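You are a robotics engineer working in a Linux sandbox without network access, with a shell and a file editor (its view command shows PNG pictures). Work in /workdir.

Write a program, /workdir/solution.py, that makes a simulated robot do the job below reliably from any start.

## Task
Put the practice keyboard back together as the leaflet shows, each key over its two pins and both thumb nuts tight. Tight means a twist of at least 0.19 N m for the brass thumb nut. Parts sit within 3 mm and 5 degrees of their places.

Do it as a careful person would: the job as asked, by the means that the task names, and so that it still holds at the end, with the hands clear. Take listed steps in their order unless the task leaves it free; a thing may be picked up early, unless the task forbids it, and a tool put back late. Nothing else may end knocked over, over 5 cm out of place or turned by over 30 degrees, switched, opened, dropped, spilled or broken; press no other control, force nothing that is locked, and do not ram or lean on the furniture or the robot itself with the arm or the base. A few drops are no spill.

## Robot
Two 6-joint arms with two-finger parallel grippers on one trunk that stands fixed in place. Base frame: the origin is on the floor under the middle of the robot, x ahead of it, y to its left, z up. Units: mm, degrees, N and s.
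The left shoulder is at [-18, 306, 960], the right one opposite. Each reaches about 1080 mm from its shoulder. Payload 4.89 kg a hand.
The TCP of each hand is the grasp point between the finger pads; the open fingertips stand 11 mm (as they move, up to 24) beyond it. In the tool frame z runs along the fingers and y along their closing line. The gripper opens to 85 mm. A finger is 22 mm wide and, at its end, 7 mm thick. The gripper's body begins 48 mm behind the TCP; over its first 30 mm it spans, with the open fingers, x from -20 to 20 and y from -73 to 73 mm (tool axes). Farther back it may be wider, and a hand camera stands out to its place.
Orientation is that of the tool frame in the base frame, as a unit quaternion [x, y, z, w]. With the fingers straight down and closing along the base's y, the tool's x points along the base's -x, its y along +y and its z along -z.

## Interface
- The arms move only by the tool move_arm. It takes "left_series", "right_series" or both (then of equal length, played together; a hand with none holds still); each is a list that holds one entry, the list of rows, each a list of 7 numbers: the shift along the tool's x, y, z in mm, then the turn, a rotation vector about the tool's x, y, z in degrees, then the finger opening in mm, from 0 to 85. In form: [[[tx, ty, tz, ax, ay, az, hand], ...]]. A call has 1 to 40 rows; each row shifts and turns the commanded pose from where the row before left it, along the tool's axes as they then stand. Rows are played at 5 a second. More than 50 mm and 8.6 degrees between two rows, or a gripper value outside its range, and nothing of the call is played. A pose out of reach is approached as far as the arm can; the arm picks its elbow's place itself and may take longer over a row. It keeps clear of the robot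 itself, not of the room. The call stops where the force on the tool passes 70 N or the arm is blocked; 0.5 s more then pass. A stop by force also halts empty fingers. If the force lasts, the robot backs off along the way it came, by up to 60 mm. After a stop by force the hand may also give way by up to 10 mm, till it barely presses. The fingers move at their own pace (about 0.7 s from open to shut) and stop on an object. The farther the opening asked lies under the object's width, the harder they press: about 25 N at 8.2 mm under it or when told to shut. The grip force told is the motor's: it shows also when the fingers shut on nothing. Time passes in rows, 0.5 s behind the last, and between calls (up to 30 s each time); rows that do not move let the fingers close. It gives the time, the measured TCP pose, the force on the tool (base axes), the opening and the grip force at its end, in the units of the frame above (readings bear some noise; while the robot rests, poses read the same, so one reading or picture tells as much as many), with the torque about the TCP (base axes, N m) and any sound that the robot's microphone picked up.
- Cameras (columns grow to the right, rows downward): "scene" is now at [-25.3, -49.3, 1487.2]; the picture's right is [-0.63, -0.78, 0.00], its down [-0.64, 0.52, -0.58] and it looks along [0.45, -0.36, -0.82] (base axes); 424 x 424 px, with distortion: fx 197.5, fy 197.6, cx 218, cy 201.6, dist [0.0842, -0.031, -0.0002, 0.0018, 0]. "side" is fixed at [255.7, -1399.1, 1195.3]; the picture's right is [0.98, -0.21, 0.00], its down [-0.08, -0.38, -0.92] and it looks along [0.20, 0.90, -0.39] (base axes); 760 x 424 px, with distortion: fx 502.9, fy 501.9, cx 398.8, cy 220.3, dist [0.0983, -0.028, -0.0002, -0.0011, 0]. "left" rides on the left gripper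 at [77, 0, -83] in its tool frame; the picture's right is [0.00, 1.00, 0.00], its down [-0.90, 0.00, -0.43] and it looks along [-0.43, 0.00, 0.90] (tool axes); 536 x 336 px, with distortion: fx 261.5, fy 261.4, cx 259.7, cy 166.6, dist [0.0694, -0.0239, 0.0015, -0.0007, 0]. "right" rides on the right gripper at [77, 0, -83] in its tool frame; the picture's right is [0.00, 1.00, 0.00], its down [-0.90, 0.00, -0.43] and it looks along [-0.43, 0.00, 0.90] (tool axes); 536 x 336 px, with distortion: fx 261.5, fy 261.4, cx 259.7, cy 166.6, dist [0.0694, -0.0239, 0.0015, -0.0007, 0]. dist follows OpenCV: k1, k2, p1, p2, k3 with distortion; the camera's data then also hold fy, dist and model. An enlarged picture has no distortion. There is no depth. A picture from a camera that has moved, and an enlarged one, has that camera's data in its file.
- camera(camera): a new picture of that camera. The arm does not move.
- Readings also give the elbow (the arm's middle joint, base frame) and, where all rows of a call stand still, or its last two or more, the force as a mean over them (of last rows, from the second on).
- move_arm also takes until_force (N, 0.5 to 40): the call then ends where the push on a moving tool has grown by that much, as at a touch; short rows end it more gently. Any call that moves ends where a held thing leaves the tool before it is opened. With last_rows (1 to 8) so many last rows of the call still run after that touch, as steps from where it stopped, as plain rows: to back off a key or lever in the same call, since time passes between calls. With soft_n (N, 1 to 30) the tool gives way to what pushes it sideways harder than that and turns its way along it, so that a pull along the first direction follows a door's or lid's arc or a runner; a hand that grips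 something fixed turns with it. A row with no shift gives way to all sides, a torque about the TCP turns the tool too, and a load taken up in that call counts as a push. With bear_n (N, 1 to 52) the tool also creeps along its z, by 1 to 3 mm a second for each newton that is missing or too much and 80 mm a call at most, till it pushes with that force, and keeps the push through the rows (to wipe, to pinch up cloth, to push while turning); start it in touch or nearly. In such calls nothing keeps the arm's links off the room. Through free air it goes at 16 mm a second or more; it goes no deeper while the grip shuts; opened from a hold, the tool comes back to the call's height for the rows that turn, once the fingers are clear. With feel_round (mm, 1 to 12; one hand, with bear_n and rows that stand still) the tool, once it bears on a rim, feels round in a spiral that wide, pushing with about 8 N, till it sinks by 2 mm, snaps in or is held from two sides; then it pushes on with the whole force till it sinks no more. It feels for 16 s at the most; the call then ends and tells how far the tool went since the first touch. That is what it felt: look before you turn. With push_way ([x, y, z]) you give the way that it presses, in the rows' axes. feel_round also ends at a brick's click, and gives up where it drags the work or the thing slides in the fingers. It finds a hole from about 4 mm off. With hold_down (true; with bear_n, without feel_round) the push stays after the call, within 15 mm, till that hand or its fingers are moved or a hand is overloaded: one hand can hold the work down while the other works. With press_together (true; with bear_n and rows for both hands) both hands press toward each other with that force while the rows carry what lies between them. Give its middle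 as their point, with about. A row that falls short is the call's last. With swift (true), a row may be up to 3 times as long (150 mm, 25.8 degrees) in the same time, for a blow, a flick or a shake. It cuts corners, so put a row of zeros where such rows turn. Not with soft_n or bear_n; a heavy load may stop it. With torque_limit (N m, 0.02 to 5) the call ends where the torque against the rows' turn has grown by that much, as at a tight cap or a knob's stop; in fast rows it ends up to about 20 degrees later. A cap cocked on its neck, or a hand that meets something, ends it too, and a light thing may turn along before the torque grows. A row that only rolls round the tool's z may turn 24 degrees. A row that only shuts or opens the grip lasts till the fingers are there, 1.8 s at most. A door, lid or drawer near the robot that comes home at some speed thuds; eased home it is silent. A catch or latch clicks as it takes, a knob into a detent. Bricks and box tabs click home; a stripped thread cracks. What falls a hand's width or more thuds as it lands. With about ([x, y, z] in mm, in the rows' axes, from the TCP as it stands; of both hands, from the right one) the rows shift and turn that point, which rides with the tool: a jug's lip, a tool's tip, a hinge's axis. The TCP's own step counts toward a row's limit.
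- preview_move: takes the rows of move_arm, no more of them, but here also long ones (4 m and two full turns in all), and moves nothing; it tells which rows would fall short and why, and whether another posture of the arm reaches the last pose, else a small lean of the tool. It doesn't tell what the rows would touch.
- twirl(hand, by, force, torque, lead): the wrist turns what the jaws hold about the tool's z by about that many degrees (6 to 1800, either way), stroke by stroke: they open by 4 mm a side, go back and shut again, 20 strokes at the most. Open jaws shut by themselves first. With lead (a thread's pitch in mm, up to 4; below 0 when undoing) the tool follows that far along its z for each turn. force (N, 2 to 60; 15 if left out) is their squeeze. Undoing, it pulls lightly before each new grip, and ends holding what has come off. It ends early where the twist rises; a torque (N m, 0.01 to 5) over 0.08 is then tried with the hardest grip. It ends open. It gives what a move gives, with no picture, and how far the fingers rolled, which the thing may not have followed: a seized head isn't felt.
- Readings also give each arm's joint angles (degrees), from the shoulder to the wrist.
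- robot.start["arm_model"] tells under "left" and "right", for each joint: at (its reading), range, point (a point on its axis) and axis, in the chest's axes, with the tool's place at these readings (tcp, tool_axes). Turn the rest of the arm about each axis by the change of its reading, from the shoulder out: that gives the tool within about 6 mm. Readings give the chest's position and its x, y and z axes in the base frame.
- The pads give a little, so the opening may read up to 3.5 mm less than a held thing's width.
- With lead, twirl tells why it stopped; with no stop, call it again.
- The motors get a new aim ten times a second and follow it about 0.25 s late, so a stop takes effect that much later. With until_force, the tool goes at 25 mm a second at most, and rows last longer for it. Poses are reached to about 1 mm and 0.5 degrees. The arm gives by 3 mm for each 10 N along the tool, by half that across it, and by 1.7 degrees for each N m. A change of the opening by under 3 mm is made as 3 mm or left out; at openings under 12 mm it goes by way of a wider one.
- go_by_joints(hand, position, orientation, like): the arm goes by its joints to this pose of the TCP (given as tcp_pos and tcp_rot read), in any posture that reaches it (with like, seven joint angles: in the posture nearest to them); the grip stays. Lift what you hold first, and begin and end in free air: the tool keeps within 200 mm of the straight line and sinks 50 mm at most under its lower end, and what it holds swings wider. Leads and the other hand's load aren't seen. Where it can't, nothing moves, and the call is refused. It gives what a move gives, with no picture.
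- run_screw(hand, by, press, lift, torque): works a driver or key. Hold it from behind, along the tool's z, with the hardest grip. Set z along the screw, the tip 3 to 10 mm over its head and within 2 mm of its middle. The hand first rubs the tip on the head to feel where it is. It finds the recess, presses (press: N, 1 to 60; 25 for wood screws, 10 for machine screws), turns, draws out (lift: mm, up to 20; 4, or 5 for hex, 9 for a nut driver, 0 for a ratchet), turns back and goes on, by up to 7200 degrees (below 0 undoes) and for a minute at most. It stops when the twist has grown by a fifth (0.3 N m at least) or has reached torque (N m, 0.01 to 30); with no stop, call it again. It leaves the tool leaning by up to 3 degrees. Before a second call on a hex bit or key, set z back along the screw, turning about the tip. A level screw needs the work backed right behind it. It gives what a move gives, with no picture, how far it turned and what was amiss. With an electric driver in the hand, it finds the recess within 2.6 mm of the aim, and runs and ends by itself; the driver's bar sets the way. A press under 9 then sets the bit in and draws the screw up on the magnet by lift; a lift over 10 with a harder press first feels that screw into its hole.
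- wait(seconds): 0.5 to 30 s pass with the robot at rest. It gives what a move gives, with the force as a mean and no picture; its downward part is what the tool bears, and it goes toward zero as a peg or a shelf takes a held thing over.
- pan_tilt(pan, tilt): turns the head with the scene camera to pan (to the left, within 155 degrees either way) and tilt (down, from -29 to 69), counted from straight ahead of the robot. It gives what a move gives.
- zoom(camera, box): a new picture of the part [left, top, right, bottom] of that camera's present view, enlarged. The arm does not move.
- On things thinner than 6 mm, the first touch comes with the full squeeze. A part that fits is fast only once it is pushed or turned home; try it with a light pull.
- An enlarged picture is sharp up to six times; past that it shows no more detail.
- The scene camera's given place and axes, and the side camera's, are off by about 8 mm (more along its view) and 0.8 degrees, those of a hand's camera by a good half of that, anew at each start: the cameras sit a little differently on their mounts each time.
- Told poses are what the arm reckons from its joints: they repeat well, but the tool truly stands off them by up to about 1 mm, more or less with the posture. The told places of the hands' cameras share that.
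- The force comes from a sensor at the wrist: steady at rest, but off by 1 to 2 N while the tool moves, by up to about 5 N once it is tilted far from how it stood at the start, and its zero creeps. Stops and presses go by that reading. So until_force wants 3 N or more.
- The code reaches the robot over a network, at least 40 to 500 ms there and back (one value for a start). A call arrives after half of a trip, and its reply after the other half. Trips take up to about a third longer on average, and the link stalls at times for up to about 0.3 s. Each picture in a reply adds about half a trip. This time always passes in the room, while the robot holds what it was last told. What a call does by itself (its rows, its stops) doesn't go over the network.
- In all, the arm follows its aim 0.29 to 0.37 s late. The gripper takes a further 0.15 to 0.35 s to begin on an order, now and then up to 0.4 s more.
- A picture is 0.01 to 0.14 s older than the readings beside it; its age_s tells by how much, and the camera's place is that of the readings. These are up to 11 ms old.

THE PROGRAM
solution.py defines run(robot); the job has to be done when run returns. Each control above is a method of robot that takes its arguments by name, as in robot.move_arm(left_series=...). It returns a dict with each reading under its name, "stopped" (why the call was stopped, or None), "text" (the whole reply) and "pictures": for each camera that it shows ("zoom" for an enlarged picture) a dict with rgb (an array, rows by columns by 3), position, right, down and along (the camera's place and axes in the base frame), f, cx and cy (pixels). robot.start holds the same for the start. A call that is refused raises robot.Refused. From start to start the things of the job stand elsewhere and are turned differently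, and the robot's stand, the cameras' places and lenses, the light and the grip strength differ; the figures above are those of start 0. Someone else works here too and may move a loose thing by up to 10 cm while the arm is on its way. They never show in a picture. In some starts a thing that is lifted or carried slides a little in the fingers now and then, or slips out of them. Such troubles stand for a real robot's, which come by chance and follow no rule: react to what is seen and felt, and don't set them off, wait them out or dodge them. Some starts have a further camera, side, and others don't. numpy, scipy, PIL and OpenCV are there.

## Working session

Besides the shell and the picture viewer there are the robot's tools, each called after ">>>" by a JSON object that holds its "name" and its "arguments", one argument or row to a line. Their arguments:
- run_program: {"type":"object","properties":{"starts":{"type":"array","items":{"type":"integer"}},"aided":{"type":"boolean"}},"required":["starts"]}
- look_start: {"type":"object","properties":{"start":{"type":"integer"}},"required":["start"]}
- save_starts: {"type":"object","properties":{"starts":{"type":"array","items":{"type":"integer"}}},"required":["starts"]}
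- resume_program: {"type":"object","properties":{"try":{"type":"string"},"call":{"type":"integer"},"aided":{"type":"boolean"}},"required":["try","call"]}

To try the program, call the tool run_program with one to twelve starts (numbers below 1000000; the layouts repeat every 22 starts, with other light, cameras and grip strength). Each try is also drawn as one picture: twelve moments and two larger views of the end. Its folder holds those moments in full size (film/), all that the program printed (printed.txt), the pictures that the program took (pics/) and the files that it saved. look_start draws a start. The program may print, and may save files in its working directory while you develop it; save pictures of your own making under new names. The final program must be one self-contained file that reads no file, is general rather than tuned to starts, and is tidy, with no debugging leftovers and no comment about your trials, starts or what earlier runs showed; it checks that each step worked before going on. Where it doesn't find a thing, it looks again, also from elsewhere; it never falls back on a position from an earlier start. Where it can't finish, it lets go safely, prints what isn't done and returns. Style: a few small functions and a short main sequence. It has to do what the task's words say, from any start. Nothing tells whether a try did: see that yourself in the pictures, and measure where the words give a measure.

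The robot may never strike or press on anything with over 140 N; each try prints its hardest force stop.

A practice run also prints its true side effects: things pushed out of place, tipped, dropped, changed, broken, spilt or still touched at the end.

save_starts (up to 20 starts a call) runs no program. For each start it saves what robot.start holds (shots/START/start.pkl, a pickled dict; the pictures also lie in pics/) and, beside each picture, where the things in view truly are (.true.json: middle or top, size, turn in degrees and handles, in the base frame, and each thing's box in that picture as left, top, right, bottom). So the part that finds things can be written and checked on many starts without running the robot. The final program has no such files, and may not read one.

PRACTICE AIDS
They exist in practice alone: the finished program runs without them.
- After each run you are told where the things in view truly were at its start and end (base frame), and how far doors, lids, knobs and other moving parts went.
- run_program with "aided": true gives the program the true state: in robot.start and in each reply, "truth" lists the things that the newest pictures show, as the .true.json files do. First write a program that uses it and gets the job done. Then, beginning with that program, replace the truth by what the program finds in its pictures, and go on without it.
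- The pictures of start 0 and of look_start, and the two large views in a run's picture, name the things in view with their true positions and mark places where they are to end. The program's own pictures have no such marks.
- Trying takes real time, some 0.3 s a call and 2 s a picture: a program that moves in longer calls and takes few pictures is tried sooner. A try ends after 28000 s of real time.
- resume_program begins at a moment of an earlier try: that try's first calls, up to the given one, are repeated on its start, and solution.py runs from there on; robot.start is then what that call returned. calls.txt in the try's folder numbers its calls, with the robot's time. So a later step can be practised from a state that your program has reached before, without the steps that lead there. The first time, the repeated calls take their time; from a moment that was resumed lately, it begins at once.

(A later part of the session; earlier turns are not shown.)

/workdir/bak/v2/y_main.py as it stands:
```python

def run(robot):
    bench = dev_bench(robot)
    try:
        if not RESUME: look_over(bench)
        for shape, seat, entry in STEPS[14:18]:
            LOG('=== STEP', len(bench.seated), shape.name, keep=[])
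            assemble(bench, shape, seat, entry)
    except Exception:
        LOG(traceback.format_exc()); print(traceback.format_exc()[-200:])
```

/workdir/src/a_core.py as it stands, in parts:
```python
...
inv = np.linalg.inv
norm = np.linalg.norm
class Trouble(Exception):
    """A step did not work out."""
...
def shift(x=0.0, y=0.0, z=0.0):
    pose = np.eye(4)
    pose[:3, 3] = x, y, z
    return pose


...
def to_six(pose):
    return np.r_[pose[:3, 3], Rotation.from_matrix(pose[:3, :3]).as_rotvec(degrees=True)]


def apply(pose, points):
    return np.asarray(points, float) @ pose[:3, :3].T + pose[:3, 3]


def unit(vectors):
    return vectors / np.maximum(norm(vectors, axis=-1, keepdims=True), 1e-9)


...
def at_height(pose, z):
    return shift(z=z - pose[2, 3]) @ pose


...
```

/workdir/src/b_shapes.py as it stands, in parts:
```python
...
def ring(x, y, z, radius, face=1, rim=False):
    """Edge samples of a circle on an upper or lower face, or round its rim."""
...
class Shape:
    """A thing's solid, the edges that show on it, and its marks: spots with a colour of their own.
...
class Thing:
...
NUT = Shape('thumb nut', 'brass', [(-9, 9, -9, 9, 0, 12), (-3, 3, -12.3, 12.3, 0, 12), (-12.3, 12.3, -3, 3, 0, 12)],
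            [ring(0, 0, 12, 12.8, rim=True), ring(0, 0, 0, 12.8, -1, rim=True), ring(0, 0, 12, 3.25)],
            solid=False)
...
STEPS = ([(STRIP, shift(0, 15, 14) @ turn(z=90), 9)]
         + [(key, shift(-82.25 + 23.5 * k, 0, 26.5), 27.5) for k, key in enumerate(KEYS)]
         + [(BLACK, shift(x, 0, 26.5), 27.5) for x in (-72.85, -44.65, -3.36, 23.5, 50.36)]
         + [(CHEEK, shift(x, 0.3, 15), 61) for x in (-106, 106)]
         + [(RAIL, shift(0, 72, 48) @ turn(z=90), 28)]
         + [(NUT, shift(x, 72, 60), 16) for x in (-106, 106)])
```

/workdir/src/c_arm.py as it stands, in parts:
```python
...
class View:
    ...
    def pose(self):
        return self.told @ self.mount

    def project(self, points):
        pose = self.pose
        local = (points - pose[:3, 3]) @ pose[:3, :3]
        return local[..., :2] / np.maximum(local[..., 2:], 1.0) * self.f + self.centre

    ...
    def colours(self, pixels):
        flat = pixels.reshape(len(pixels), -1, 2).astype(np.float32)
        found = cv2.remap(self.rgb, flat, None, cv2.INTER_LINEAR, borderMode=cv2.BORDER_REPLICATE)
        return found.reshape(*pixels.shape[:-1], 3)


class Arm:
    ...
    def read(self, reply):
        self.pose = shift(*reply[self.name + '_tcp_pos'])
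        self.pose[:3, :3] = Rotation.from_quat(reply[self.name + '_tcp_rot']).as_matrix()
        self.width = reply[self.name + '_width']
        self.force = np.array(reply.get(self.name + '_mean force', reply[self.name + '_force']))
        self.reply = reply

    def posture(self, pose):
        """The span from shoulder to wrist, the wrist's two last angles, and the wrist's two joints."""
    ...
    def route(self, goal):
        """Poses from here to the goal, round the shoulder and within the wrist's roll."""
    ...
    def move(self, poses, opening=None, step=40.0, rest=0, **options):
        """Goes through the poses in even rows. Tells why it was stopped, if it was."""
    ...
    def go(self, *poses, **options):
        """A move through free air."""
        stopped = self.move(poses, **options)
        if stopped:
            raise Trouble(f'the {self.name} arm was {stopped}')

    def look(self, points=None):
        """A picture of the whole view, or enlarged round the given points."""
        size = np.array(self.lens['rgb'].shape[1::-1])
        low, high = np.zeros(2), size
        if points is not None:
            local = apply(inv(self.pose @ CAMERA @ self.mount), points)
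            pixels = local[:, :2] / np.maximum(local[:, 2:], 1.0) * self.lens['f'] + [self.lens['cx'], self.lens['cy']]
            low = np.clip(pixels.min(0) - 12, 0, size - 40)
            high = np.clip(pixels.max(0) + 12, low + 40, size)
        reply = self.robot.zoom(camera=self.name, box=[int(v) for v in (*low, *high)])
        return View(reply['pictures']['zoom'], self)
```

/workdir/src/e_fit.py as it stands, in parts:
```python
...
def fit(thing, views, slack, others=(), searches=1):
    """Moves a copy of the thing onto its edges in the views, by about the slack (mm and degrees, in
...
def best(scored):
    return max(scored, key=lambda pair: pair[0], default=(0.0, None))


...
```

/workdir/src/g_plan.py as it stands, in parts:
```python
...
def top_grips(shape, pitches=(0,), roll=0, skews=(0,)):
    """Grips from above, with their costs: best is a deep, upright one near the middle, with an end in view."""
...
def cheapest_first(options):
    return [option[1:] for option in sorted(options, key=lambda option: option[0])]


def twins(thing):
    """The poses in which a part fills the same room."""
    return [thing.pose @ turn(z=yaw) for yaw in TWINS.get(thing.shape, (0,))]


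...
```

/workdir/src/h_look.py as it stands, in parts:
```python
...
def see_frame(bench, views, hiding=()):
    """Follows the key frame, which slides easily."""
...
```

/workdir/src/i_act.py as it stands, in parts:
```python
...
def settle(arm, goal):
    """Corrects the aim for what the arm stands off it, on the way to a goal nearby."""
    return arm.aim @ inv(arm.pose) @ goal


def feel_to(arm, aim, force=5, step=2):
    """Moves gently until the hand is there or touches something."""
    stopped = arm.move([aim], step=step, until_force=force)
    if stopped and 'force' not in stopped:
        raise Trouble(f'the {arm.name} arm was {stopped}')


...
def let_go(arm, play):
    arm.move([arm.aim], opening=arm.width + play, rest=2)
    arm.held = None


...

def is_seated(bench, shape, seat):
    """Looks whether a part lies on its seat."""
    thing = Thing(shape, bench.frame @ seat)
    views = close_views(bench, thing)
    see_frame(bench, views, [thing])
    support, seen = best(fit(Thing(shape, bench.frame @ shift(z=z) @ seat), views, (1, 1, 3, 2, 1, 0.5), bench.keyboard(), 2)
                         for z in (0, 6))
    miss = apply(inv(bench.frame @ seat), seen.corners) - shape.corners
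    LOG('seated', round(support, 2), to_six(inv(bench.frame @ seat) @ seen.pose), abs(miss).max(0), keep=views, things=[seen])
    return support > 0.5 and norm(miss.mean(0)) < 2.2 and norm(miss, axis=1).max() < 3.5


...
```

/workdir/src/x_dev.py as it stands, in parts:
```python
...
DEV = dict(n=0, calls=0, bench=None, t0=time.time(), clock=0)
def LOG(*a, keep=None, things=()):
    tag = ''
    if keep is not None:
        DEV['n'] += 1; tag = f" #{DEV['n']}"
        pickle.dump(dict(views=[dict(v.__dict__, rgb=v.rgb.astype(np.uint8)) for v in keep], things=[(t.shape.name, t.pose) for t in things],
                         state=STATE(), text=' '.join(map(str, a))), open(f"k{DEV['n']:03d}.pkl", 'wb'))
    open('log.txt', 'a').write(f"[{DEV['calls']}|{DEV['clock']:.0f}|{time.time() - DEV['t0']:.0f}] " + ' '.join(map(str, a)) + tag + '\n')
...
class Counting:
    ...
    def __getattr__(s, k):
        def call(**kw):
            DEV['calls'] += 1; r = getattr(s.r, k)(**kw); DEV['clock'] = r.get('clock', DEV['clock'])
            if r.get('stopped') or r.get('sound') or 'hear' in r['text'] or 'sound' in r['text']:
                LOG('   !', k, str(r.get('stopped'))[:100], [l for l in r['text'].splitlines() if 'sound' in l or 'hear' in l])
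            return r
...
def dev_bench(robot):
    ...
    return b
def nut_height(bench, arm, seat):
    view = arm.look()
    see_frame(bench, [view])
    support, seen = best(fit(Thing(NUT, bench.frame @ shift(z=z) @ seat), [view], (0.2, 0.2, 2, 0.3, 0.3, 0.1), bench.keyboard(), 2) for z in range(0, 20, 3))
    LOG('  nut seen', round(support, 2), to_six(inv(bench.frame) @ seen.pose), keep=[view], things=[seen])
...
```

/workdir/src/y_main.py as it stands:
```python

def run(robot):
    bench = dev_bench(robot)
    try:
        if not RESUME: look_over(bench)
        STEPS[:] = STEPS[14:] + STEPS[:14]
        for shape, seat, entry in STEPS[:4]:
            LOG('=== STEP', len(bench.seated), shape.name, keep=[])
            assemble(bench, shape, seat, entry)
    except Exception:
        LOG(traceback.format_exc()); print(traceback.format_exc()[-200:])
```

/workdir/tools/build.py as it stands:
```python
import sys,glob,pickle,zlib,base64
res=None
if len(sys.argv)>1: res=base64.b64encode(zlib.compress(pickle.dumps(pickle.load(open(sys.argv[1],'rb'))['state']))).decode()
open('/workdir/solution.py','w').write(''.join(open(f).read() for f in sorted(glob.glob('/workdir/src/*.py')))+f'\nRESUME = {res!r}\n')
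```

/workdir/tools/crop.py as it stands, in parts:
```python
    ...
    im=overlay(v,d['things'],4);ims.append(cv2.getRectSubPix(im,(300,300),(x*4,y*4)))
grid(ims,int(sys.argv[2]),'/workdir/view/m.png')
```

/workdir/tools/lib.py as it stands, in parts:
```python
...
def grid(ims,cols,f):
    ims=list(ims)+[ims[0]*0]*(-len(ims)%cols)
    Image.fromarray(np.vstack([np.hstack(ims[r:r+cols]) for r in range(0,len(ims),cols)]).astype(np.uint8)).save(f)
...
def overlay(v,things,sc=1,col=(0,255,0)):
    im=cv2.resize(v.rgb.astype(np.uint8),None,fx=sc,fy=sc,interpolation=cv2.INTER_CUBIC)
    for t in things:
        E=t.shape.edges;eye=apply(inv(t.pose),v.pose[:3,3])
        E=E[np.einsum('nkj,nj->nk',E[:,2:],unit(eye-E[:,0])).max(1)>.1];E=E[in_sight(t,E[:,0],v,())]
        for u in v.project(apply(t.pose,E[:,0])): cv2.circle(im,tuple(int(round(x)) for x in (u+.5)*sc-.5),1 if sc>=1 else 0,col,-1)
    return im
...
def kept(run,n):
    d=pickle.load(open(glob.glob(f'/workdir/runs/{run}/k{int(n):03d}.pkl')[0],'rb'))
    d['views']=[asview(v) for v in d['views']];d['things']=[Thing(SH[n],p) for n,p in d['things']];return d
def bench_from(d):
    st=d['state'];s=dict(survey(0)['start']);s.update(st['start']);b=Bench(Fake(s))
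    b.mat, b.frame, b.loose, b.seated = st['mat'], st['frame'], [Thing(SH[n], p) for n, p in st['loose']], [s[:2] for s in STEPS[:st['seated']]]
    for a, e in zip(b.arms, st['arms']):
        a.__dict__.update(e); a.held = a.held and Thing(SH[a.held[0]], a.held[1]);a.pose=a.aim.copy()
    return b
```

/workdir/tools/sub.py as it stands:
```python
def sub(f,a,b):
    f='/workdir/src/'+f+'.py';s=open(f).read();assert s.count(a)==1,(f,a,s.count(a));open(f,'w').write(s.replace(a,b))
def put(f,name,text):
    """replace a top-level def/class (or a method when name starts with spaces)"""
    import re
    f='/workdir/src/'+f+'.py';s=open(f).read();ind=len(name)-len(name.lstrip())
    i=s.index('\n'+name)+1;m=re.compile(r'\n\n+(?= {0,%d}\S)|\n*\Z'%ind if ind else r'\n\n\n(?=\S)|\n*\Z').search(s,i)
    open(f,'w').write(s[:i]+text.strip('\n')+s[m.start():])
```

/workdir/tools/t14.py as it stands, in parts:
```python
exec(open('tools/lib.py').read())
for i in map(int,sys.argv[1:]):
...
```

```bash
cd /workdir && export OMP_NUM_THREADS=1 && sed -n '/STEP 2/,$p' runs/016_start5/log.txt | grep -vE "frame|held" | cut -c1-520
```

```text
[110|224|247] === STEP 2 rail #18
[114|231|253] close 1.15 [-0.06  0.58 -0.28 -0.02  0.74 -0.07] z 5.946294426451914 #19
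[117|236|259] pregrasp right (40, 9, 180, 0, 0, 0) 14 0.83 [ 0.55  0.3   0.15 -0.12  0.   -0.1 ] #20
[119|241|262]    down [-0.26 -0.06  0.16 -0.1   0.15 -0.16]
[120|242|264]    closed 22.0 [-0.04 -0.29  0.28]
[123|248|273]    miss [ 1.19  0.82 12.86]
[125|250|276]    miss [0.22 0.52 0.19]
[126|255|281] lowered [ 0.91 -0.44 28.4  -0.14  0.09 -0.  ] of 28.5 [ 0.1  0.4 -0.1]
[132|263|288] seated 0.88 [-0.22  0.35  0.43  0.06 -0.26  0.14] [0.56 0.38 0.59] #23
[132|263|288] === STEP 3 thumb nut #24
[136|269|294] close 0.85 [-0.73  0.25 -0.14  0.52  0.17 -0.  ] z 6.094697108984519 #25
[139|273|297] pregrasp right (0, 9, 180, 0, 0, 0) 14 0.76 [ 0.48 -0.13 -0.2  -0.07 -0.02  0.  ] #26
[141|277|300]    down [-0.11  0.83 -0.41  0.37 -0.08  0.32]
[142|278|302]    closed 23.9 [-0.04 -0.37  0.04]
[145|283|310]    miss [0.48 1.41 9.68]
[147|285|313]    miss [0.09 0.11 0.48]
[147|285|313] over nut [-107.86   71.61   83.32    1.63    2.08   90.05] F [ 0.41  0.59 -0.42] M [-0.05, 0.04, 0.02] w 23.9 roll -1
[148|288|317]    ! move_arm stopped in row 10 (right hand): the force on the tool changed by as much as was asked; the commanded []
[148|288|317] touch nut [-107.51   71.44   76.32    1.63    2.08   90.05] F [0.4 0.1 0.6] M [0.01, 0.06, 0.01] w 23.9 roll -1
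[149|290|320] rest nut [-107.5    71.49   76.31    1.7     1.97   89.94] F [0.52 0.14 0.48] M [0.04, 0.1, 0.01] w 23.9 roll -1
[150|314|358] TWIRL 180 0.05 None | ['clock: 314.3', 'fingers rolled: 180.0', 'strokes: 3'] ['stopped', 'text', 'clock', 'chest position', 'chest axes', 'head pan, tilt', 'fingers rolled', 'strokes', 'truth', 'pictures']
[150|314|358] after nut [-107.37   70.47   73.91    1.38    1.77   90.16] F [ 0.19  0.49 -0.08] M [-0.01, 0.04, -0.01] w 37.2 roll -1
[151|314|359]   nut seen 0.73 [-105.85   71.63   66.96    0.06    0.01   -0.  ] #29
[152|317|363]    ! twirl the grip shut on nothing []
[152|317|363] TWIRL 360 0.05 the grip shut on nothing | ['clock: 316.8', 'fingers rolled: 0.0', 'strokes: 0', 'stopped: the grip shut on nothing'] ['stopped', 'text', 'clock', 'chest position', 'chest axes', 'head pan, tilt', 'fingers rolled', 'strokes', 'truth', 'pictures']
[152|317|363] after nut [-107.23   70.64   76.38    1.39    1.76   90.21] F [-1.17 -1.2   5.07] M [0.06, 0.03, 0.0] w 0.0 roll -1
[153|317|363]   nut seen 0.61 [-105.93   71.88   68.84   -0.01   -0.02    0.  ] #30
[154|319|368]    ! twirl the jaws are shut, and hold nothing []
[154|319|368] TWIRL 360 0.05 the jaws are shut, and hold nothing | ['clock: 319.4', 'fingers rolled: 0.0', 'strokes: 0', 'stopped: the jaws are shut, and hold nothing'] ['stopped', 'text', 'clock', 'chest position', 'chest axes', 'head pan, tilt', 'fingers rolled', 'strokes', 'truth', 'pictures']
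[154|319|368] after nut [-106.92   70.74   76.4     1.32    1.69   90.16] F [ 0.02 -0.15  0.47] M [0.03, 0.0, 0.02] w 0.0 roll -1
[155|319|369]   nut seen 0.62 [-105.93   71.88   68.76   -0.01   -0.02    0.  ] #31
[156|322|373]    ! twirl the jaws are shut, and hold nothing []
[156|322|373] TWIRL 720 0.25 the jaws are shut, and hold nothing | ['clock: 322.1', 'fingers rolled: 0.0', 'strokes: 0', 'stopped: the jaws are shut, and hold nothing'] ['stopped', 'text', 'clock', 'chest position', 'chest axes', 'head pan, tilt', 'fingers rolled', 'strokes', 'truth', 'pictures']
[156|322|373] after nut [-106.93   70.75   76.4     1.33    1.69   90.14] F [ 0.01 -0.14  0.49] M [0.04, -0.01, 0.01] w 0.0 roll -1
[157|322|374]   nut seen 0.62 [-105.99   71.88   69.19   -0.02   -0.01   -0.  ] #32
[158|325|379]    ! twirl the jaws are shut, and hold nothing []
[158|325|379] TWIRL 1800 0.25 the jaws are shut, and hold nothing | ['clock: 324.8', 'fingers rolled: 0.0', 'strokes: 0', 'stopped: the jaws are shut, and hold nothing'] ['stopped', 'text', 'clock', 'chest position', 'chest axes', 'head pan, tilt', 'fingers rolled', 'strokes', 'truth', 'pictures']
[158|325|379] after nut [-106.92   70.74   76.47    1.36    1.69   90.17] F [ 0.01 -0.17  0.47] M [0.01, 0.04, 0.02] w 0.0 roll -1
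[159|325|380]   nut seen 0.62 [-105.93   71.88   69.08   -0.01   -0.02   -0.  ] #33
[160|328|385]    ! twirl the jaws are shut, and hold nothing []
[160|328|385] TWIRL 1800 0.25 the jaws are shut, and hold nothing | ['clock: 327.5', 'fingers rolled: 0.0', 'strokes: 0', 'stopped: the jaws are shut, and hold nothing'] ['stopped', 'text', 'clock', 'chest position', 'chest axes', 'head pan, tilt', 'fingers rolled', 'strokes', 'truth', 'pictures']
[160|328|385] after nut [-106.86   70.73   76.49    1.38    1.7    90.16] F [ 0.02 -0.16  0.5 ] M [0.03, 0.0, 0.02] w 0.0 roll -1
[161|328|386]   nut seen 0.61 [-105.93   71.86   68.85   -0.01   -0.01   -0.  ] #34
[162|330|390]    ! twirl the jaws are shut, and hold nothing []
[162|330|390] TWIRL 1800 0.25 the jaws are shut, and hold nothing | ['clock: 330.2', 'fingers rolled: 0.0', 'strokes: 0', 'stopped: the jaws are shut, and hold nothing'] ['stopped', 'text', 'clock', 'chest position', 'chest axes', 'head pan, tilt', 'fingers rolled', 'strokes', 'truth', 'pictures']
[162|330|390] after nut [-106.93   70.7    76.51    1.38    1.7    90.19] F [ 0.02 -0.17  0.49] M [0.02, -0.01, 0.02] w 0.0 roll -1
[163|330|391]   nut seen 0.61 [-105.98   71.86   69.1    -0.01   -0.06   -0.  ] #35
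[164|333|395]    ! twirl the jaws are shut, and hold nothing []
[164|333|395] TWIRL 90 0.25 the jaws are shut, and hold nothing | ['clock: 332.9', 'fingers rolled: 0.0', 'strokes: 0', 'stopped: the jaws are shut, and hold nothing'] ['stopped', 'text', 'clock', 'chest position', 'chest axes', 'head pan, tilt', 'fingers rolled', 'strokes', 'truth', 'pictures']
[164|333|395] after nut [-106.83   70.72   76.54    1.4     1.71   90.16] F [ 0.04 -0.16  0.53] M [0.0, 0.01, 0.01] w 0.0 roll -1
[165|333|396]   nut seen 0.62 [-105.97   71.87   69.22   -0.01   -0.06   -0.  ] #36
[170|339|402] seated 0.77 [ 0.38 -1.04  7.13  0.16  0.19  0.  ] [0.42 1.08 7.18] #37
[174|346|407] close 0.83 [-0.69  0.01 -1.19 -2.23 -0.1  -0.  ] z 6.368086832504787 #38
[177|350|411] pregrasp right (0, 9, 180, 0, 0, 0) 14 0.72 [ 0.49  0.04 -0.3  -0.04 -0.    0.  ] #39
[179|354|414]    down [-0.18 -0.42 -0.51 -0.01 -0.04  0.09]
[180|356|416]    closed 26.0 [-0.48  0.58  0.41]
[183|361|423]    miss [0.41 1.38 9.87]
[185|363|425]    miss [0.14 1.36 2.85]
[187|365|428]    miss [0.19 0.12 0.45]
[187|365|428] over nut [-106.01   71.23   81.12    0.2     0.24   90.17] F [ 0.09 -0.29  0.03] M [0.0, -0.01, 0.02] w 25.7 roll -1
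[188|367|430]    ! move_arm stopped in row 3 (right hand): the force on the tool changed by as much as was asked; the commanded  []
[188|367|430] touch nut [-106.15   71.19   79.93    0.2     0.24   90.17] F [ 0.2 -0.3  0.6] M [0.05, 0.03, -0.01] w 25.7 roll -1
[189|368|432] rest nut [-106.15   71.19   79.93    0.2     0.24   90.17] F [ 0.07 -0.29  0.38] M [0.03, 0.03, 0.0] w 25.7 roll -1
[190|387|455] TWIRL 180 0.05 None | ['clock: 386.6', 'fingers rolled: 180.0', 'strokes: 3'] ['stopped', 'text', 'clock', 'chest position', 'chest axes', 'head pan, tilt', 'fingers rolled', 'strokes', 'truth', 'pictures']
[190|387|455] after nut [-105.63   71.17   79.92   -0.05    0.39   89.93] F [ 0.42  0.25 -0.11] M [-0.03, 0.05, 0.02] w 39.7 roll -1
[191|387|456]   nut seen 0.79 [-105.91   71.82   80.68   -0.04    0.16   -0.  ] #43
[192|417|494] TWIRL 360 0.05 None | ['clock: 416.6', 'fingers rolled: 360.0', 'strokes: 4'] ['stopped', 'text', 'clock', 'chest position', 'chest axes', 'head pan, tilt', 'fingers rolled', 'strokes', 'truth', 'pictures']
[192|417|494] after nut [-107.15   70.92   80.24   -0.13    0.27   89.8 ] F [ 0.54  0.28 -0.11] M [-0.03, 0.06, 0.0] w 38.8 roll -1
[193|417|495]   nut seen 0.74 [-105.91   71.54   78.96    0.06    0.      0.  ] #44
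[194|446|528] TWIRL 360 0.05 None | ['clock: 446.2', 'fingers rolled: 360.0', 'strokes: 4'] ['stopped', 'text', 'clock', 'chest position', 'chest axes', 'head pan, tilt', 'fingers rolled', 'strokes', 'truth', 'pictures']
[194|446|528] after nut [-107.31   70.33   80.65   -0.43   -0.4    89.64] F [ 0.56 -0.07  0.14] M [0.0, 0.07, 0.01] w 38.4 roll -1
[195|446|529]   nut seen 0.62 [-105.99   71.3    77.22    0.11   -0.01    0.  ] #45
[196|499|596] TWIRL 720 0.25 None | ['clock: 499.1', 'fingers rolled: 720.0', 'strokes: 6'] ['stopped', 'text', 'clock', 'chest position', 'chest axes', 'head pan, tilt', 'fingers rolled', 'strokes', 'truth', 'pictures']
[196|499|596] after nut [-107.73   69.33   81.81   -0.31   -0.65   89.7 ] F [ 0.82 -0.19 -0.05] M [0.02, 0.13, 0.0] w 38.4 roll -1
[197|499|596]   nut seen 0.53 [-105.9    71.38   78.74    0.08    0.      0.  ] #46
[198|565|690] TWIRL 1800 0.25 None | ['clock: 565.1', 'fingers rolled: 1050.0', 'strokes: 7'] ['stopped', 'text', 'clock', 'chest position', 'chest axes', 'head pan, tilt', 'fingers rolled', 'strokes', 'truth', 'pictures']
[198|565|690] after nut [-108.25   68.71   83.72    0.65   -0.45  -60.46] F [ 0.17 -0.16  0.23] M [-0.01, 0.02, 0.02] w 37.2 roll 149
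[199|565|692]   nut seen 0.55 [-105.81   71.62   82.09    0.08    0.04    0.  ] #47
[200|627|782] TWIRL 1800 0.25 None | ['clock: 627.4', 'fingers rolled: 900.0', 'strokes: 6'] ['stopped', 'text', 'clock', 'chest position', 'chest axes', 'head pan, tilt', 'fingers rolled', 'strokes', 'truth', 'pictures']
[200|627|782] after nut [-108.04   68.63   87.36    0.57   -0.9   -60.47] F [0.14 0.15 0.09] M [-0.03, 0.03, 0.01] w 37.2 roll 149
[201|627|783]   nut seen 0.44 [-105.96   71.84   67.      0.03    0.04    0.  ] #48
[202|630|786]    ! twirl the grip shut on nothing []
[202|630|786] TWIRL 1800 0.25 the grip shut on nothing | ['clock: 630.1', 'fingers rolled: 0.0', 'strokes: 0', 'stopped: the grip shut on nothing'] ['stopped', 'text', 'clock', 'chest position', 'chest axes', 'head pan, tilt', 'fingers rolled', 'strokes', 'truth', 'pictures']
[202|630|786] after nut [-108.77   68.43   89.73    0.53   -0.84  -60.33] F [0.17 0.47 0.48] M [-0.02, 0.04, -0.01] w 0.0 roll 149
[203|630|787]   nut seen 0.62 [-105.96   71.79   67.27    0.02    0.03    0.  ] #49
[204|633|792]    ! twirl the jaws are shut, and hold nothing []
[204|633|792] TWIRL 90 0.25 the jaws are shut, and hold nothing | ['clock: 632.8', 'fingers rolled: 0.0', 'strokes: 0', 'stopped: the jaws are shut, and hold nothing'] ['stopped', 'text', 'clock', 'chest position', 'chest axes', 'head pan, tilt', 'fingers rolled', 'strokes', 'truth', 'pictures']
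[204|633|792] after nut [-108.96   68.11   89.49    0.55   -0.91  -60.25] F [ 0.2   0.01 -0.25] M [-0.03, 0.08, 0.01] w 0.0 roll 149
[205|633|793]   nut seen 0.63 [-105.94   71.77   67.47    0.02    0.05   -0.  ] #50
[210|643|801] seated 0.5 [ 0.24 -0.92  7.41 -1.   -0.12  0.  ] [0.24 0.92 7.63] #51
[214|648|805] close 0.48 [-0.93  0.89  1.24  1.5  -2.29 -0.  ] z 69.32968657834192 #52
[220|656|812] stock 18 sought 1 #53
[224|662|817] close 0.48 [ 0.23 -1.46  7.46 -2.25  0.75  0.01] z 76.89522800188524 #54
[230|669|823] stock 17 sought 2 #55
[264|723|869] stock 17 sought 2 #56
[292|770|909] stock 17 sought 2 #57
[324|822|950] stock 17 sought 2 #58
[360|882|1004] stock 17 sought 2 #59
[360|882|1004] TROUBLE the thumb nut was not found []
[390|934|1053] stock 17 sought 2 #60
[422|986|1099] stock 17 sought 2 #61
[458|1045|1158] stock 17 sought 2 #62
[486|1092|1205] stock 17 sought 2 #63
[518|1144|1258] stock 17 sought 2 #64
[554|1205|1319] stock 17 sought 2 #65
[554|1205|1319] TROUBLE the thumb nut was not found []
[584|1256|1368] stock 17 sought 2 #66
[616|1308|1419] stock 17 sought 2 #67
[652|1368|1474] stock 17 sought 2 #68
[680|1416|1519] stock 17 sought 2 #69
[712|1467|1569] stock 17 sought 2 #70
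[748|1527|1627] stock 17 sought 2 #71
[748|1527|1627] TROUBLE the thumb nut was not found []
[778|1578|1675] stock 17 sought 2 #72
[810|1629|1722] stock 17 sought 2 #73
[846|1688|1778] stock 17 sought 2 #74
[874|1736|1822] stock 17 sought 2 #75
[906|1787|1871] stock 17 sought 2 #76
[942|1847|1929] stock 17 sought 2 #77
[942|1847|1929] TROUBLE the thumb nut was not found []
[972|1898|1977] stock 17 sought 2 #78
[1004|1950|2026] stock 17 sought 2 #79
[1040|2010|2083] stock 17 sought 2 #80
[1068|2057|2132] stock 17 sought 2 #81
[1100|2109|2185] stock 17 sought 2 #82
[1136|2168|2245] stock 17 sought 2 #83
[1136|2168|2245] TROUBLE the thumb nut was not found []
[1166|2219|2295] stock 17 sought 2 #84
[1198|2272|2347] stock 17 sought 2 #85
[1234|2332|2407] stock 17 sought 2 #86
[1262|2380|2454] stock 17 sought 2 #87
[1294|2432|2504] stock 17 sought 2 #88
[1330|2492|2563] stock 18 sought 2 #89
[1330|2492|2563] TROUBLE the thumb nut was not found []
[1338|2510|2578] close 0.37 [ 1.82  0.82  0.84  1.12  0.33 -0.  ] z 12.090302533640397 #90
[1344|2517|2587] stock 17 sought 2 #91
[1374|2565|2635] stock 17 sought 2 #92
[1410|2625|2692] stock 17 sought 2 #93
[1438|2673|2737] stock 17 sought 2 #94
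[1470|2725|2789] stock 17 sought 2 #95
[1506|2785|2844] stock 17 sought 2 #96
[1506|2785|2844] TROUBLE the thumb nut was not found []
[1536|2836|2889] stock 17 sought 2 #97
[1568|2888|2935] stock 17 sought 2 #98
[1604|2949|2992] stock 17 sought 2 #99
[1632|2997|3036] stock 17 sought 2 #100
[1664|3049|3084] stock 17 sought 2 #101
[1700|3109|3137] stock 17 sought 2 #102
[1700|3109|3137] TROUBLE the thumb nut was not found []
[1702|3114|3140] Traceback (most recent call last):
  File "solution.py", line 1261, in run
    assemble(bench, shape, seat, entry)
    ~~~~~~~~^^^^^^^^^^^^^^^^^^^^^^^^^^^
  File "solution.py", line 1192, in assemble
    raise Trouble(f'the {shape.name} could not be seated')
<run_path>.Trouble: the thumb nut could not be seated
```

```bash
cd /workdir && export OMP_NUM_THREADS=1 && cat > tools/t22.py <<'E'
exec(open('tools/lib.py').read())
# t22.py run cols half_mm n[:view]... crops round the kept thing
ims=[]
for a in sys.argv[4:]:
    n,*k=map(int,a.split(':'));d=kept(sys.argv[1],n);v=d['views'][k[0] if k else 0];t=d['things'][0]
    sc=150/(float(sys.argv[3])*v.f/apply(inv(v.pose),t.middle)[2]);u=v.project(t.middle)*sc
    im=cv2.getRectSubPix(overlay(v,d['things'],sc),(300,300),tuple(map(float,u)));cv2.putText(im,a,(5,20),0,.6,(255,0,0),2);ims.append(im)
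grid(ims,int(sys.argv[2]),'/workdir/view/m.png')
E
python tools/t22.py 016_start5 5 26 25 25:1 26 27 28 29 37 37:1 39 42 43 44 46 51 51:1; grep -E "#(27|28|41|42)$" runs/016_start5/log.txt
```

```text
[145|283|310]    held 0.57 0.71 [ 0.18 -1.61 -2.84 -2.11 -0.    0.  ] #27
[147|285|313]    held 0.63 0.74 [ 0.33 -1.89 -2.83 -2.19  0.01 -0.  ] #28
[185|363|425]    held 0.71 0.81 [ 0.24  0.45 -0.42  0.01  0.04  0.  ] #41
[187|365|428]    held 0.77 0.79 [ 0.62 -0.1  -1.56 -0.25  0.04  0.  ] #42
```

View /workdir/view/m.png

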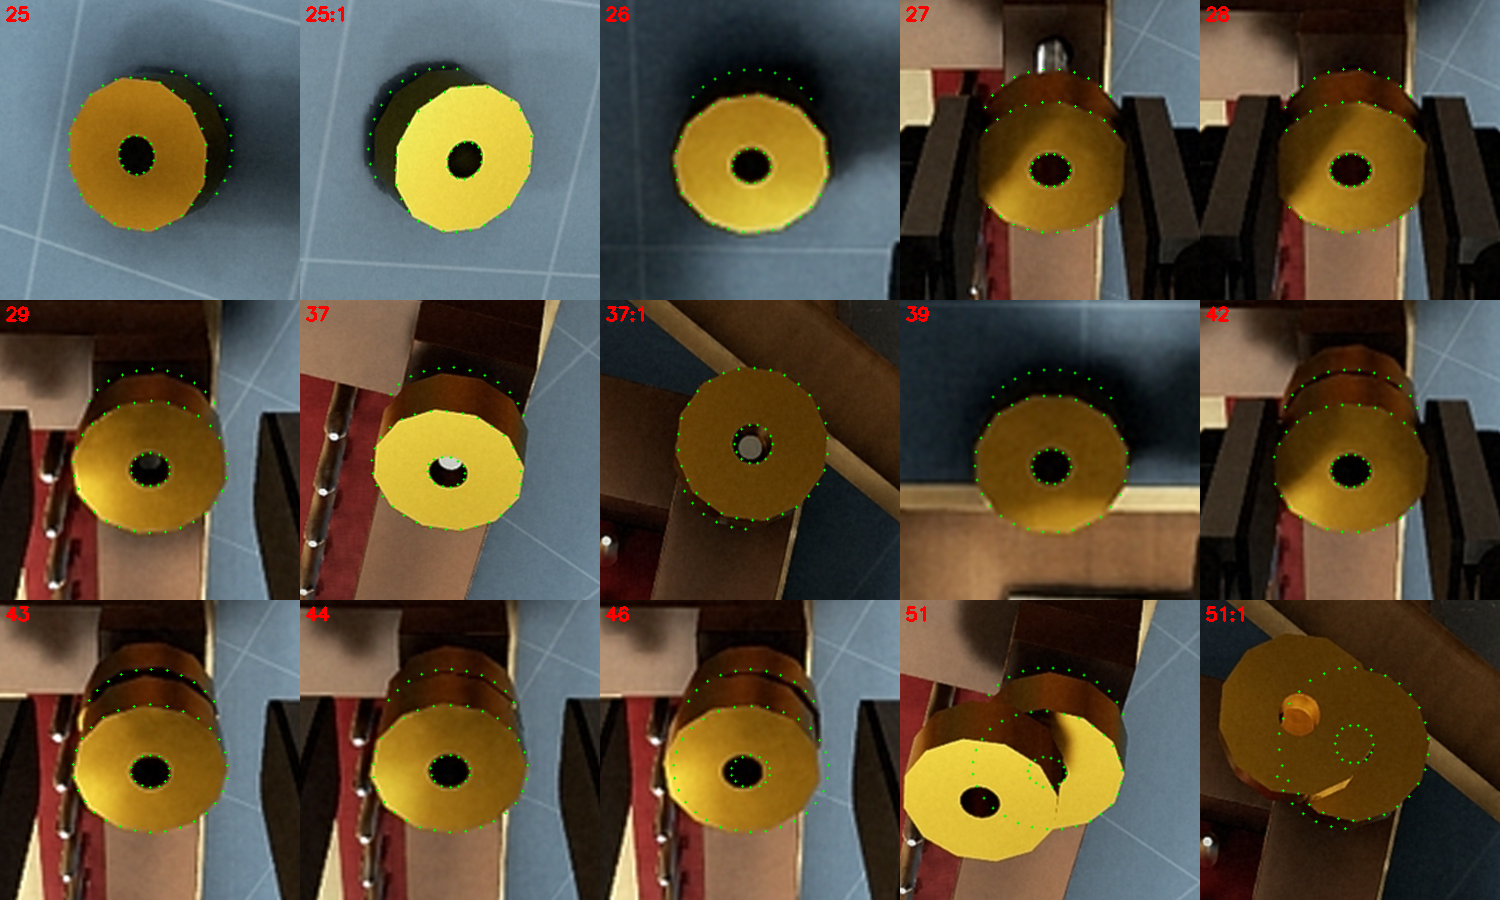

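```bash
cd /workdir
cd tools && python - <<'E'
from sub import *
s=open('/workdir/src/x_dev.py').read();s=s[:s.index('def nut_height')]
s=s.replace("            DEV['calls'] += 1;","            if time.time() - DEV['t0'] > DEV.get('limit', 2400): raise SystemError('dev time limit')\n            DEV['calls'] += 1;")
open('/workdir/src/x_dev.py','w').write(s)
sub('c_arm','''    def look(self''','''    def twirl(self, **options):
        self.read(self.robot.twirl(hand=self.name, **options))
        self.aim, self.opening = self.pose.copy(), self.width
        return self.reply['stopped']

    def look(self''')
sub('i_act','def is_seated','''def see_nut(bench, arm, seat):
    """How far over its seat the nut stands on its stud, seen from the open hand."""
    view = arm.look()
    see_frame(bench, [view], [Thing(NUT, bench.frame @ shift(z=5) @ seat)])
    support, nut = best(fit(Thing(NUT, bench.frame @ shift(z=z) @ seat), [view], (0.3, 0.3, 2, 0.2, 0.2, 0.1))
                        for z in range(0, 18, 3))
    LOG('  nut', round(support, 2), to_six(inv(bench.frame @ seat) @ nut.pose), keep=[view], things=[nut])
    if support < 0.45:
        raise Trouble('the thumb nut is not on its stud')
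    return nut, (inv(bench.frame @ seat) @ nut.pose)[2, 3]


def tighten(bench, arm, seat):
    """Runs the nut between the open fingers down its thread, with a new look and aim for each round of strokes."""
    grip = cheapest_first(top_grips(NUT))[0][0]
    for by, torque in ((360, .05), (360, .05), (720, .25), (720, .25), (720, .25), (720, .25), (60, .25), (60, .3)):
        nut, height = see_nut(bench, arm, seat)
        goal = min((twin @ grip.pose for twin in twins(nut)), key=lambda tool: abs(arm.posture(tool)[2]))
        arm.go(*arm.route(goal), opening=38, step=5, rest=2)
        arm.go(settle(arm, goal), rest=1)
        stopped = arm.twirl(by=by, lead=1.0, torque=torque)
        LOG('TWIRL', by, torque, stopped, [l for l in arm.reply['text'].splitlines() if not l.startswith(('left_', 'right_', 'chest', 'head', 'clock', 'stopped'))], to_six(inv(goal) @ arm.pose))
    see_nut(bench, arm, seat)


def is_seated''')
open('/workdir/src/y_main.py','w').write('''
def run(robot):
    bench = dev_bench(robot)
    arm = bench.arms[0]; bench.seated = [s[:2] for s in STEPS[14:17]]
    try:
        arm.go(arm.aim, rest=1); start = arm.pose
        feel_to(arm, shift(z=-12) @ arm.aim, step=1.5)
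        LOG('lowered', to_six(inv(start) @ arm.pose), arm.force)
        let_go(arm, 13)
        tighten(bench, arm, STEPS[17][1])
    except Exception:
        LOG(traceback.format_exc()); print(traceback.format_exc()[-200:])
''')
E
cd ..; python tools/build.py runs/016_start5/k028.pkl
```

```text
(no output)
```

>>> {"name": "resume_program", "arguments": {
  "try": "016_start5",
  "call": 147,
  "aided": true
}}

```text
start 5: the program ran to its end; ended at 291 s after 4 calls; force stops 0; side effects: keys nut0 on the floor; picture: runs/017_start5/film.png
truly, at the start (base frame, mm): key frame middle [601.0, -105.0, 798.0], turned 25.0 degrees; red dot key middle [540.0, 192.0, 769.0], turned -90.0 degrees; black key middle [529.0, -280.0, 775.0], turned -90.0 degrees; orange dot key middle [730.0, 136.0, 769.0], turned -90.0 degrees; black key middle [529.0, -328.0, 775.0], turned -90.0 degrees; yellow dot key middle [502.0, 336.0, 769.0], turned 76.0 degrees; green dot key middle [540.0, 80.0, 769.0], turned -90.0 degrees; black key middle [529.0, -376.0, 775.0], turned -90.0 degrees; teal dot key middle [787.0, 175.0, 769.0], turned 91.0 degrees; black key middle [529.0, -424.0, 775.0], turned -90.0 degrees; blue dot key middle [522.0, 267.0, 769.0], turned -90.0 degrees; black key middle [542.0, -487.0, 775.0], turned -101.0 degrees; purple dot key middle [730.0, 80.0, 769.0], turned -90.0 degrees; wide red dot key middle [540.0, 136.0, 769.0], turned -90.0 degrees; contact strip middle [650.0, -390.0, 764.0], turned -90.0 degrees; cheek block middle [790.0, 286.0, 776.0], turned 92.0 degrees
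truly, at the end (base frame, mm): key frame middle [601.0, -105.0, 798.0], turned 26.0 degrees; red dot key middle [540.0, 192.0, 769.0], turned -90.0 degrees; black key middle [529.0, -280.0, 775.0], turned -90.0 degrees; orange dot key middle [730.0, 136.0, 769.0], turned -90.0 degrees; black key middle [529.0, -328.0, 775.0], turned -90.0 degrees; yellow dot key middle [502.0, 336.0, 769.0], turned 76.0 degrees; green dot key middle [540.0, 80.0, 769.0], turned -90.0 degrees; black key middle [529.0, -376.0, 775.0], turned -90.0 degrees; teal dot key middle [787.0, 175.0, 769.0], turned 91.0 degrees; black key middle [529.0, -424.0, 775.0], turned -90.0 degrees; blue dot key middle [522.0, 267.0, 769.0], turned -90.0 degrees; black key middle [542.0, -487.0, 775.0], turned -101.0 degrees; purple dot key middle [730.0, 80.0, 769.0], turned -90.0 degrees; wide red dot key middle [540.0, 136.0, 769.0], turned -90.0 degrees; contact strip middle [650.0, -390.0, 764.0], turned -90.0 degrees; cheek block middle [695.0, -57.0, 794.0], turned 26.0 degrees
eat)
                  ~~~~~~~^^^^^^^^^^^^^^^^^^
  File "solution.py", line 1163, in see_nut
    raise Trouble('the thumb nut is not on its stud')
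<run_path>.Trouble: the thumb nut is not on its stud
```

```bash
cd /workdir && cut -c1-330 runs/017_start5/log.txt | head -40
```

```text
[2|289|273]    ! move_arm stopped in row 9 (right hand): the force on the tool changed by as much as was asked; the commanded  []
[2|289|273] lowered [-1.3   0.1   6.85  0.   -0.   -0.11] [ 0.4 -0.4  0.1]
[3|291|276]    ! move_arm None ['heard: thud']
[4|291|277]    frame 0.84 [ 0.15 -0.1   0.06 -0.   -0.01 -0.03]
[4|291|277]   nut 0.44 [ 0.02 -0.17  1.77  0.   -0.01 -0.  ] #1
[4|291|277] Traceback (most recent call last):
  File "solution.py", line 1271, in run
    tighten(bench, arm, STEPS[17][1])
    ~~~~~~~^^^^^^^^^^^^^^^^^^^^^^^^^^
  File "solution.py", line 1171, in tighten
    nut, height = see_nut(bench, arm, seat)
                  ~~~~~~~^^^^^^^^^^^^^^^^^^
  File "solution.py", line 1163, in see_nut
    raise Trouble('the thumb nut is not on its stud')
<run_path>.Trouble: the thumb nut is not on its stud
```

```bash
cd /workdir && export OMP_NUM_THREADS=1 && cat > tools/t23.py <<'E'
exec(open('tools/lib.py').read())
for n in (25,38,37):
    d=kept('016_start5',n);t=d['things'][0];b=bench_from(d);C=[]
    for v in d['views']:
        c=apply(t.pose,(0,0,12));a=np.radians(np.arange(0,360,2.5));u=np.c_[np.cos(a),np.sin(a),0*a];o=[]
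        for lo,hi in ((11.3,14),(2,4.5)):
            r=np.arange(lo,hi,.02);rgb=v.colours(v.project(c+u[:,None]*r[:,None]))
            g=norm(ndimage.gaussian_filter1d(np.sqrt(rgb+15),6,axis=1,order=1),axis=2);R=r[g.argmax(1)]
            A=np.c_[1+0*a,np.cos(a),np.sin(a),np.cos(12*a),np.sin(12*a),np.cos(6*a),np.sin(6*a),np.cos(2*a),np.sin(2*a)]
            x=least_squares(lambda x:A@x-R,np.zeros(9),loss='soft_l1',f_scale=.05).x
            o+=[x[0],np.hypot(*x[3:5]),np.hypot(*x[5:7]),np.hypot(*x[7:9])]
            if lo>10: C.append((v.pose[:3,3],unit(c+[x[1],x[2],0]-v.pose[:3,3])))
        print(n,np.array(o))
    M=[np.eye(3)-np.outer(w,w) for e,w in C];p=np.linalg.solve(sum(M),sum(m@e for m,(e,w) in zip(M,C)));print('  top z over mat',p[2]-b.mat[2,3],'assumed',c[2]-b.mat[2,3],'frame',apply(inv(b.frame),p))
for n in (27,28,41,42):
    d=kept('016_start5',n);a=bench_from(d).arms[0];v=d['views'][0]
    for R,h in ((12.8,12),(12.6,12),(12.5,12),(12.5,11.5),(12.4,12)):
        S=Shape('n','brass',NUT.boxes,[ring(0,0,12,R,rim=True),ring(0,0,12-h,R,-1,rim=True),ring(0,0,12,3.25)],solid=False)
        g=Thing(S,v.tool@a.held.pose);s,t=fit(g,[v],(.7,3,1.5,2,.3,.5));s2,t2=fit(g,[v],(.7,2,.1,.1,.3,.5));print(n,R,h,round(s,2),to_six(inv(g.pose)@t.pose)[:4],round(s2,2),to_six(inv(g.pose)@t2.pose)[:4])
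E
python tools/t23.py
```

```text
25 [12.77  0.18  0.01  0.04  3.27  0.01  0.01  0.  ]
25 [12.8   0.17  0.01  0.01  3.22  0.01  0.02  0.01]
  top z over mat 12.06048400128509 assumed 12.09374696149007 frame [  70.73 -225.94    7.91]
38 [12.77  0.17  0.01  0.05  3.28  0.01  0.01  0.01]
38 [12.79  0.16  0.01  0.01  3.22  0.    0.01  0.02]
  top z over mat 12.329588839037228 assumed 12.368029530171611 frame [  59.53 -360.36    7.27]
37 [12.83  0.17  0.01  0.02  3.28  0.01  0.02  0.03]
37 [12.8   0.18  0.01  0.03  3.    0.02  0.04  0.1 ]
  top z over mat 82.25483351513105 assumed 82.36589264963118 frame [-105.57   70.96   79.02]
27 12.8 12 0.76 [ 0.2  -1.02 -2.37 -0.72] 0.7 [ 0.21  0.86 -0.02  0.01]
27 12.6 12 0.77 [ 0.2  -0.6  -1.65 -1.28] 0.73 [ 0.2   0.87 -0.01  0.  ]
27 12.5 12 0.77 [ 0.19 -0.36 -1.27 -1.47] 0.74 [ 0.21  0.85 -0.01 -0.  ]
27 12.5 11.5 0.79 [ 0.21  0.06 -0.84 -1.08] 0.77 [ 0.21  0.82 -0.01 -0.  ]
27 12.4 12 0.77 [ 0.17 -0.09 -0.84 -1.71] 0.74 [ 0.21  0.83 -0.   -0.01]
28 12.8 12 0.8 [ 0.36 -1.4  -2.46 -0.96] 0.72 [ 0.45  0.54 -0.02  0.01]
28 12.6 12 0.81 [ 0.34 -0.89 -1.65 -1.39] 0.77 [ 0.44  0.55 -0.01 -0.  ]
28 12.5 12 0.81 [ 0.32 -0.53 -1.12 -1.53] 0.78 [ 0.38  0.51 -0.01 -0.01]
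28 12.5 11.5 0.82 [ 0.33 -0.19 -0.77 -1.13] 0.8 [ 0.37  0.52 -0.01 -0.01]
28 12.4 12 0.81 [ 0.32 -0.23 -0.66 -1.67] 0.78 [ 0.34  0.5  -0.01 -0.01]
41 12.8 12 0.82 [ 0.24  0.13 -1.07  0.17] 0.81 [ 0.26  0.78 -0.02  0.01]
41 12.6 12 0.82 [ 0.22  0.67 -0.24 -0.18] 0.82 [ 0.23  0.86 -0.   -0.  ]
41 12.5 12 0.82 [ 0.23  1.    0.26 -0.4 ] 0.81 [ 0.22  0.91  0.01 -0.  ]
41 12.5 11.5 0.82 [0.23 1.37 0.62 0.11] 0.81 [ 0.23  0.93  0.01 -0.  ]
41 12.4 12 0.81 [ 0.24  1.25  0.65 -0.61] 0.79 [ 0.2   0.93  0.01 -0.01]
42 12.8 12 0.81 [ 0.62 -0.1  -1.56 -0.25] 0.77 [ 0.69  0.97 -0.03  0.01]
42 12.6 12 0.81 [ 0.63  0.51 -0.64 -0.65] 0.8 [ 0.63  1.03 -0.01 -0.  ]
42 12.5 12 0.81 [ 0.61  0.82 -0.2  -0.72] 0.81 [ 0.6   1.07 -0.   -0.01]
42 12.5 11.5 0.81 [ 0.63  1.21  0.19 -0.25] 0.81 [ 0.61  1.14  0.   -0.  ]
42 12.4 12 0.8 [ 0.61  1.12  0.24 -0.82] 0.79 [ 0.59  1.1   0.01 -0.01]
```

```bash
cd /workdir/tools && python - <<'E'
from sub import *
sub('b_shapes',"[ring(0, 0, 12, 12.8, rim=True), ring(0, 0, 0, 12.8, -1, rim=True)","[ring(0, 0, 12, 12.65, rim=True), ring(0, 0, 0, 12.6, -1, rim=True)")
sub('y_main',"        let_go(arm, 13)\n","""        start = arm.pose
        arm.move([arm.aim], rest=2, bear_n=4, feel_round=4)
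        LOG('felt', to_six(inv(start) @ arm.pose), arm.force, [l for l in arm.reply['text'].splitlines() if not l.startswith(('left_', 'right_', 'chest', 'head', 'clock'))])
        arm.aim = at_height(arm.pose, arm.pose[2, 3]); arm.move([arm.aim], rest=2)
        LOG('then', to_six(inv(start) @ arm.pose), arm.force)
        assert start[2, 3] - arm.pose[2, 3] > 4
        let_go(arm, 13)
""")
E
cd ..; python tools/build.py runs/016_start5/k028.pkl
```

```text
(no output)
```

>>> {"name": "resume_program", "arguments": {
  "try": "016_start5",
  "call": 147,
  "aided": true
}}

```text
start 5: the program ran to its end; ended at 544 s after 38 calls; force stops 0; side effects: none; picture: runs/018_start5/film.png
truly, at the start (base frame, mm): key frame middle [601.0, -105.0, 798.0], turned 25.0 degrees; red dot key middle [540.0, 192.0, 769.0], turned -90.0 degrees; black key middle [529.0, -280.0, 775.0], turned -90.0 degrees; orange dot key middle [730.0, 136.0, 769.0], turned -90.0 degrees; black key middle [529.0, -328.0, 775.0], turned -90.0 degrees; yellow dot key middle [502.0, 336.0, 769.0], turned 76.0 degrees; green dot key middle [540.0, 80.0, 769.0], turned -90.0 degrees; black key middle [529.0, -376.0, 775.0], turned -90.0 degrees; teal dot key middle [787.0, 175.0, 769.0], turned 91.0 degrees; black key middle [529.0, -424.0, 775.0], turned -90.0 degrees; blue dot key middle [522.0, 267.0, 769.0], turned -90.0 degrees; black key middle [542.0, -487.0, 775.0], turned -101.0 degrees; purple dot key middle [730.0, 80.0, 769.0], turned -90.0 degrees; wide red dot key middle [540.0, 136.0, 769.0], turned -90.0 degrees; contact strip middle [650.0, -390.0, 764.0], turned -90.0 degrees; cheek block middle [790.0, 286.0, 776.0], turned 92.0 degrees
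truly, at the end (base frame, mm): key frame middle [599.0, -104.0, 798.0], turned 25.0 degrees; red dot key middle [540.0, 192.0, 769.0], turned -90.0 degrees; black key middle [529.0, -280.0, 775.0], turned -90.0 degrees; orange dot key middle [730.0, 136.0, 769.0], turned -90.0 degrees; black key middle [529.0, -328.0, 775.0], turned -90.0 degrees; yellow dot key middle [502.0, 336.0, 769.0], turned 76.0 degrees; green dot key middle [540.0, 80.0, 769.0], turned -90.0 degrees; black key middle [529.0, -376.0, 775.0], turned -90.0 degrees; teal dot key middle [787.0, 175.0, 769.0], turned 91.0 degrees; black key middle [529.0, -424.0, 775.0], turned -90.0 degrees; blue dot key middle [522.0, 267.0, 769.0], turned -90.0 degrees; black key middle [542.0, -487.0, 775.0], turned -101.0 degrees; purple dot key middle [730.0, 80.0, 769.0], turned -90.0 degrees; wide red dot key middle [540.0, 136.0, 769.0], turned -90.0 degrees; contact strip middle [650.0, -390.0, 764.0], turned -90.0 degrees; cheek block middle [694.0, -57.0, 794.0], turned 25.0 degrees
```

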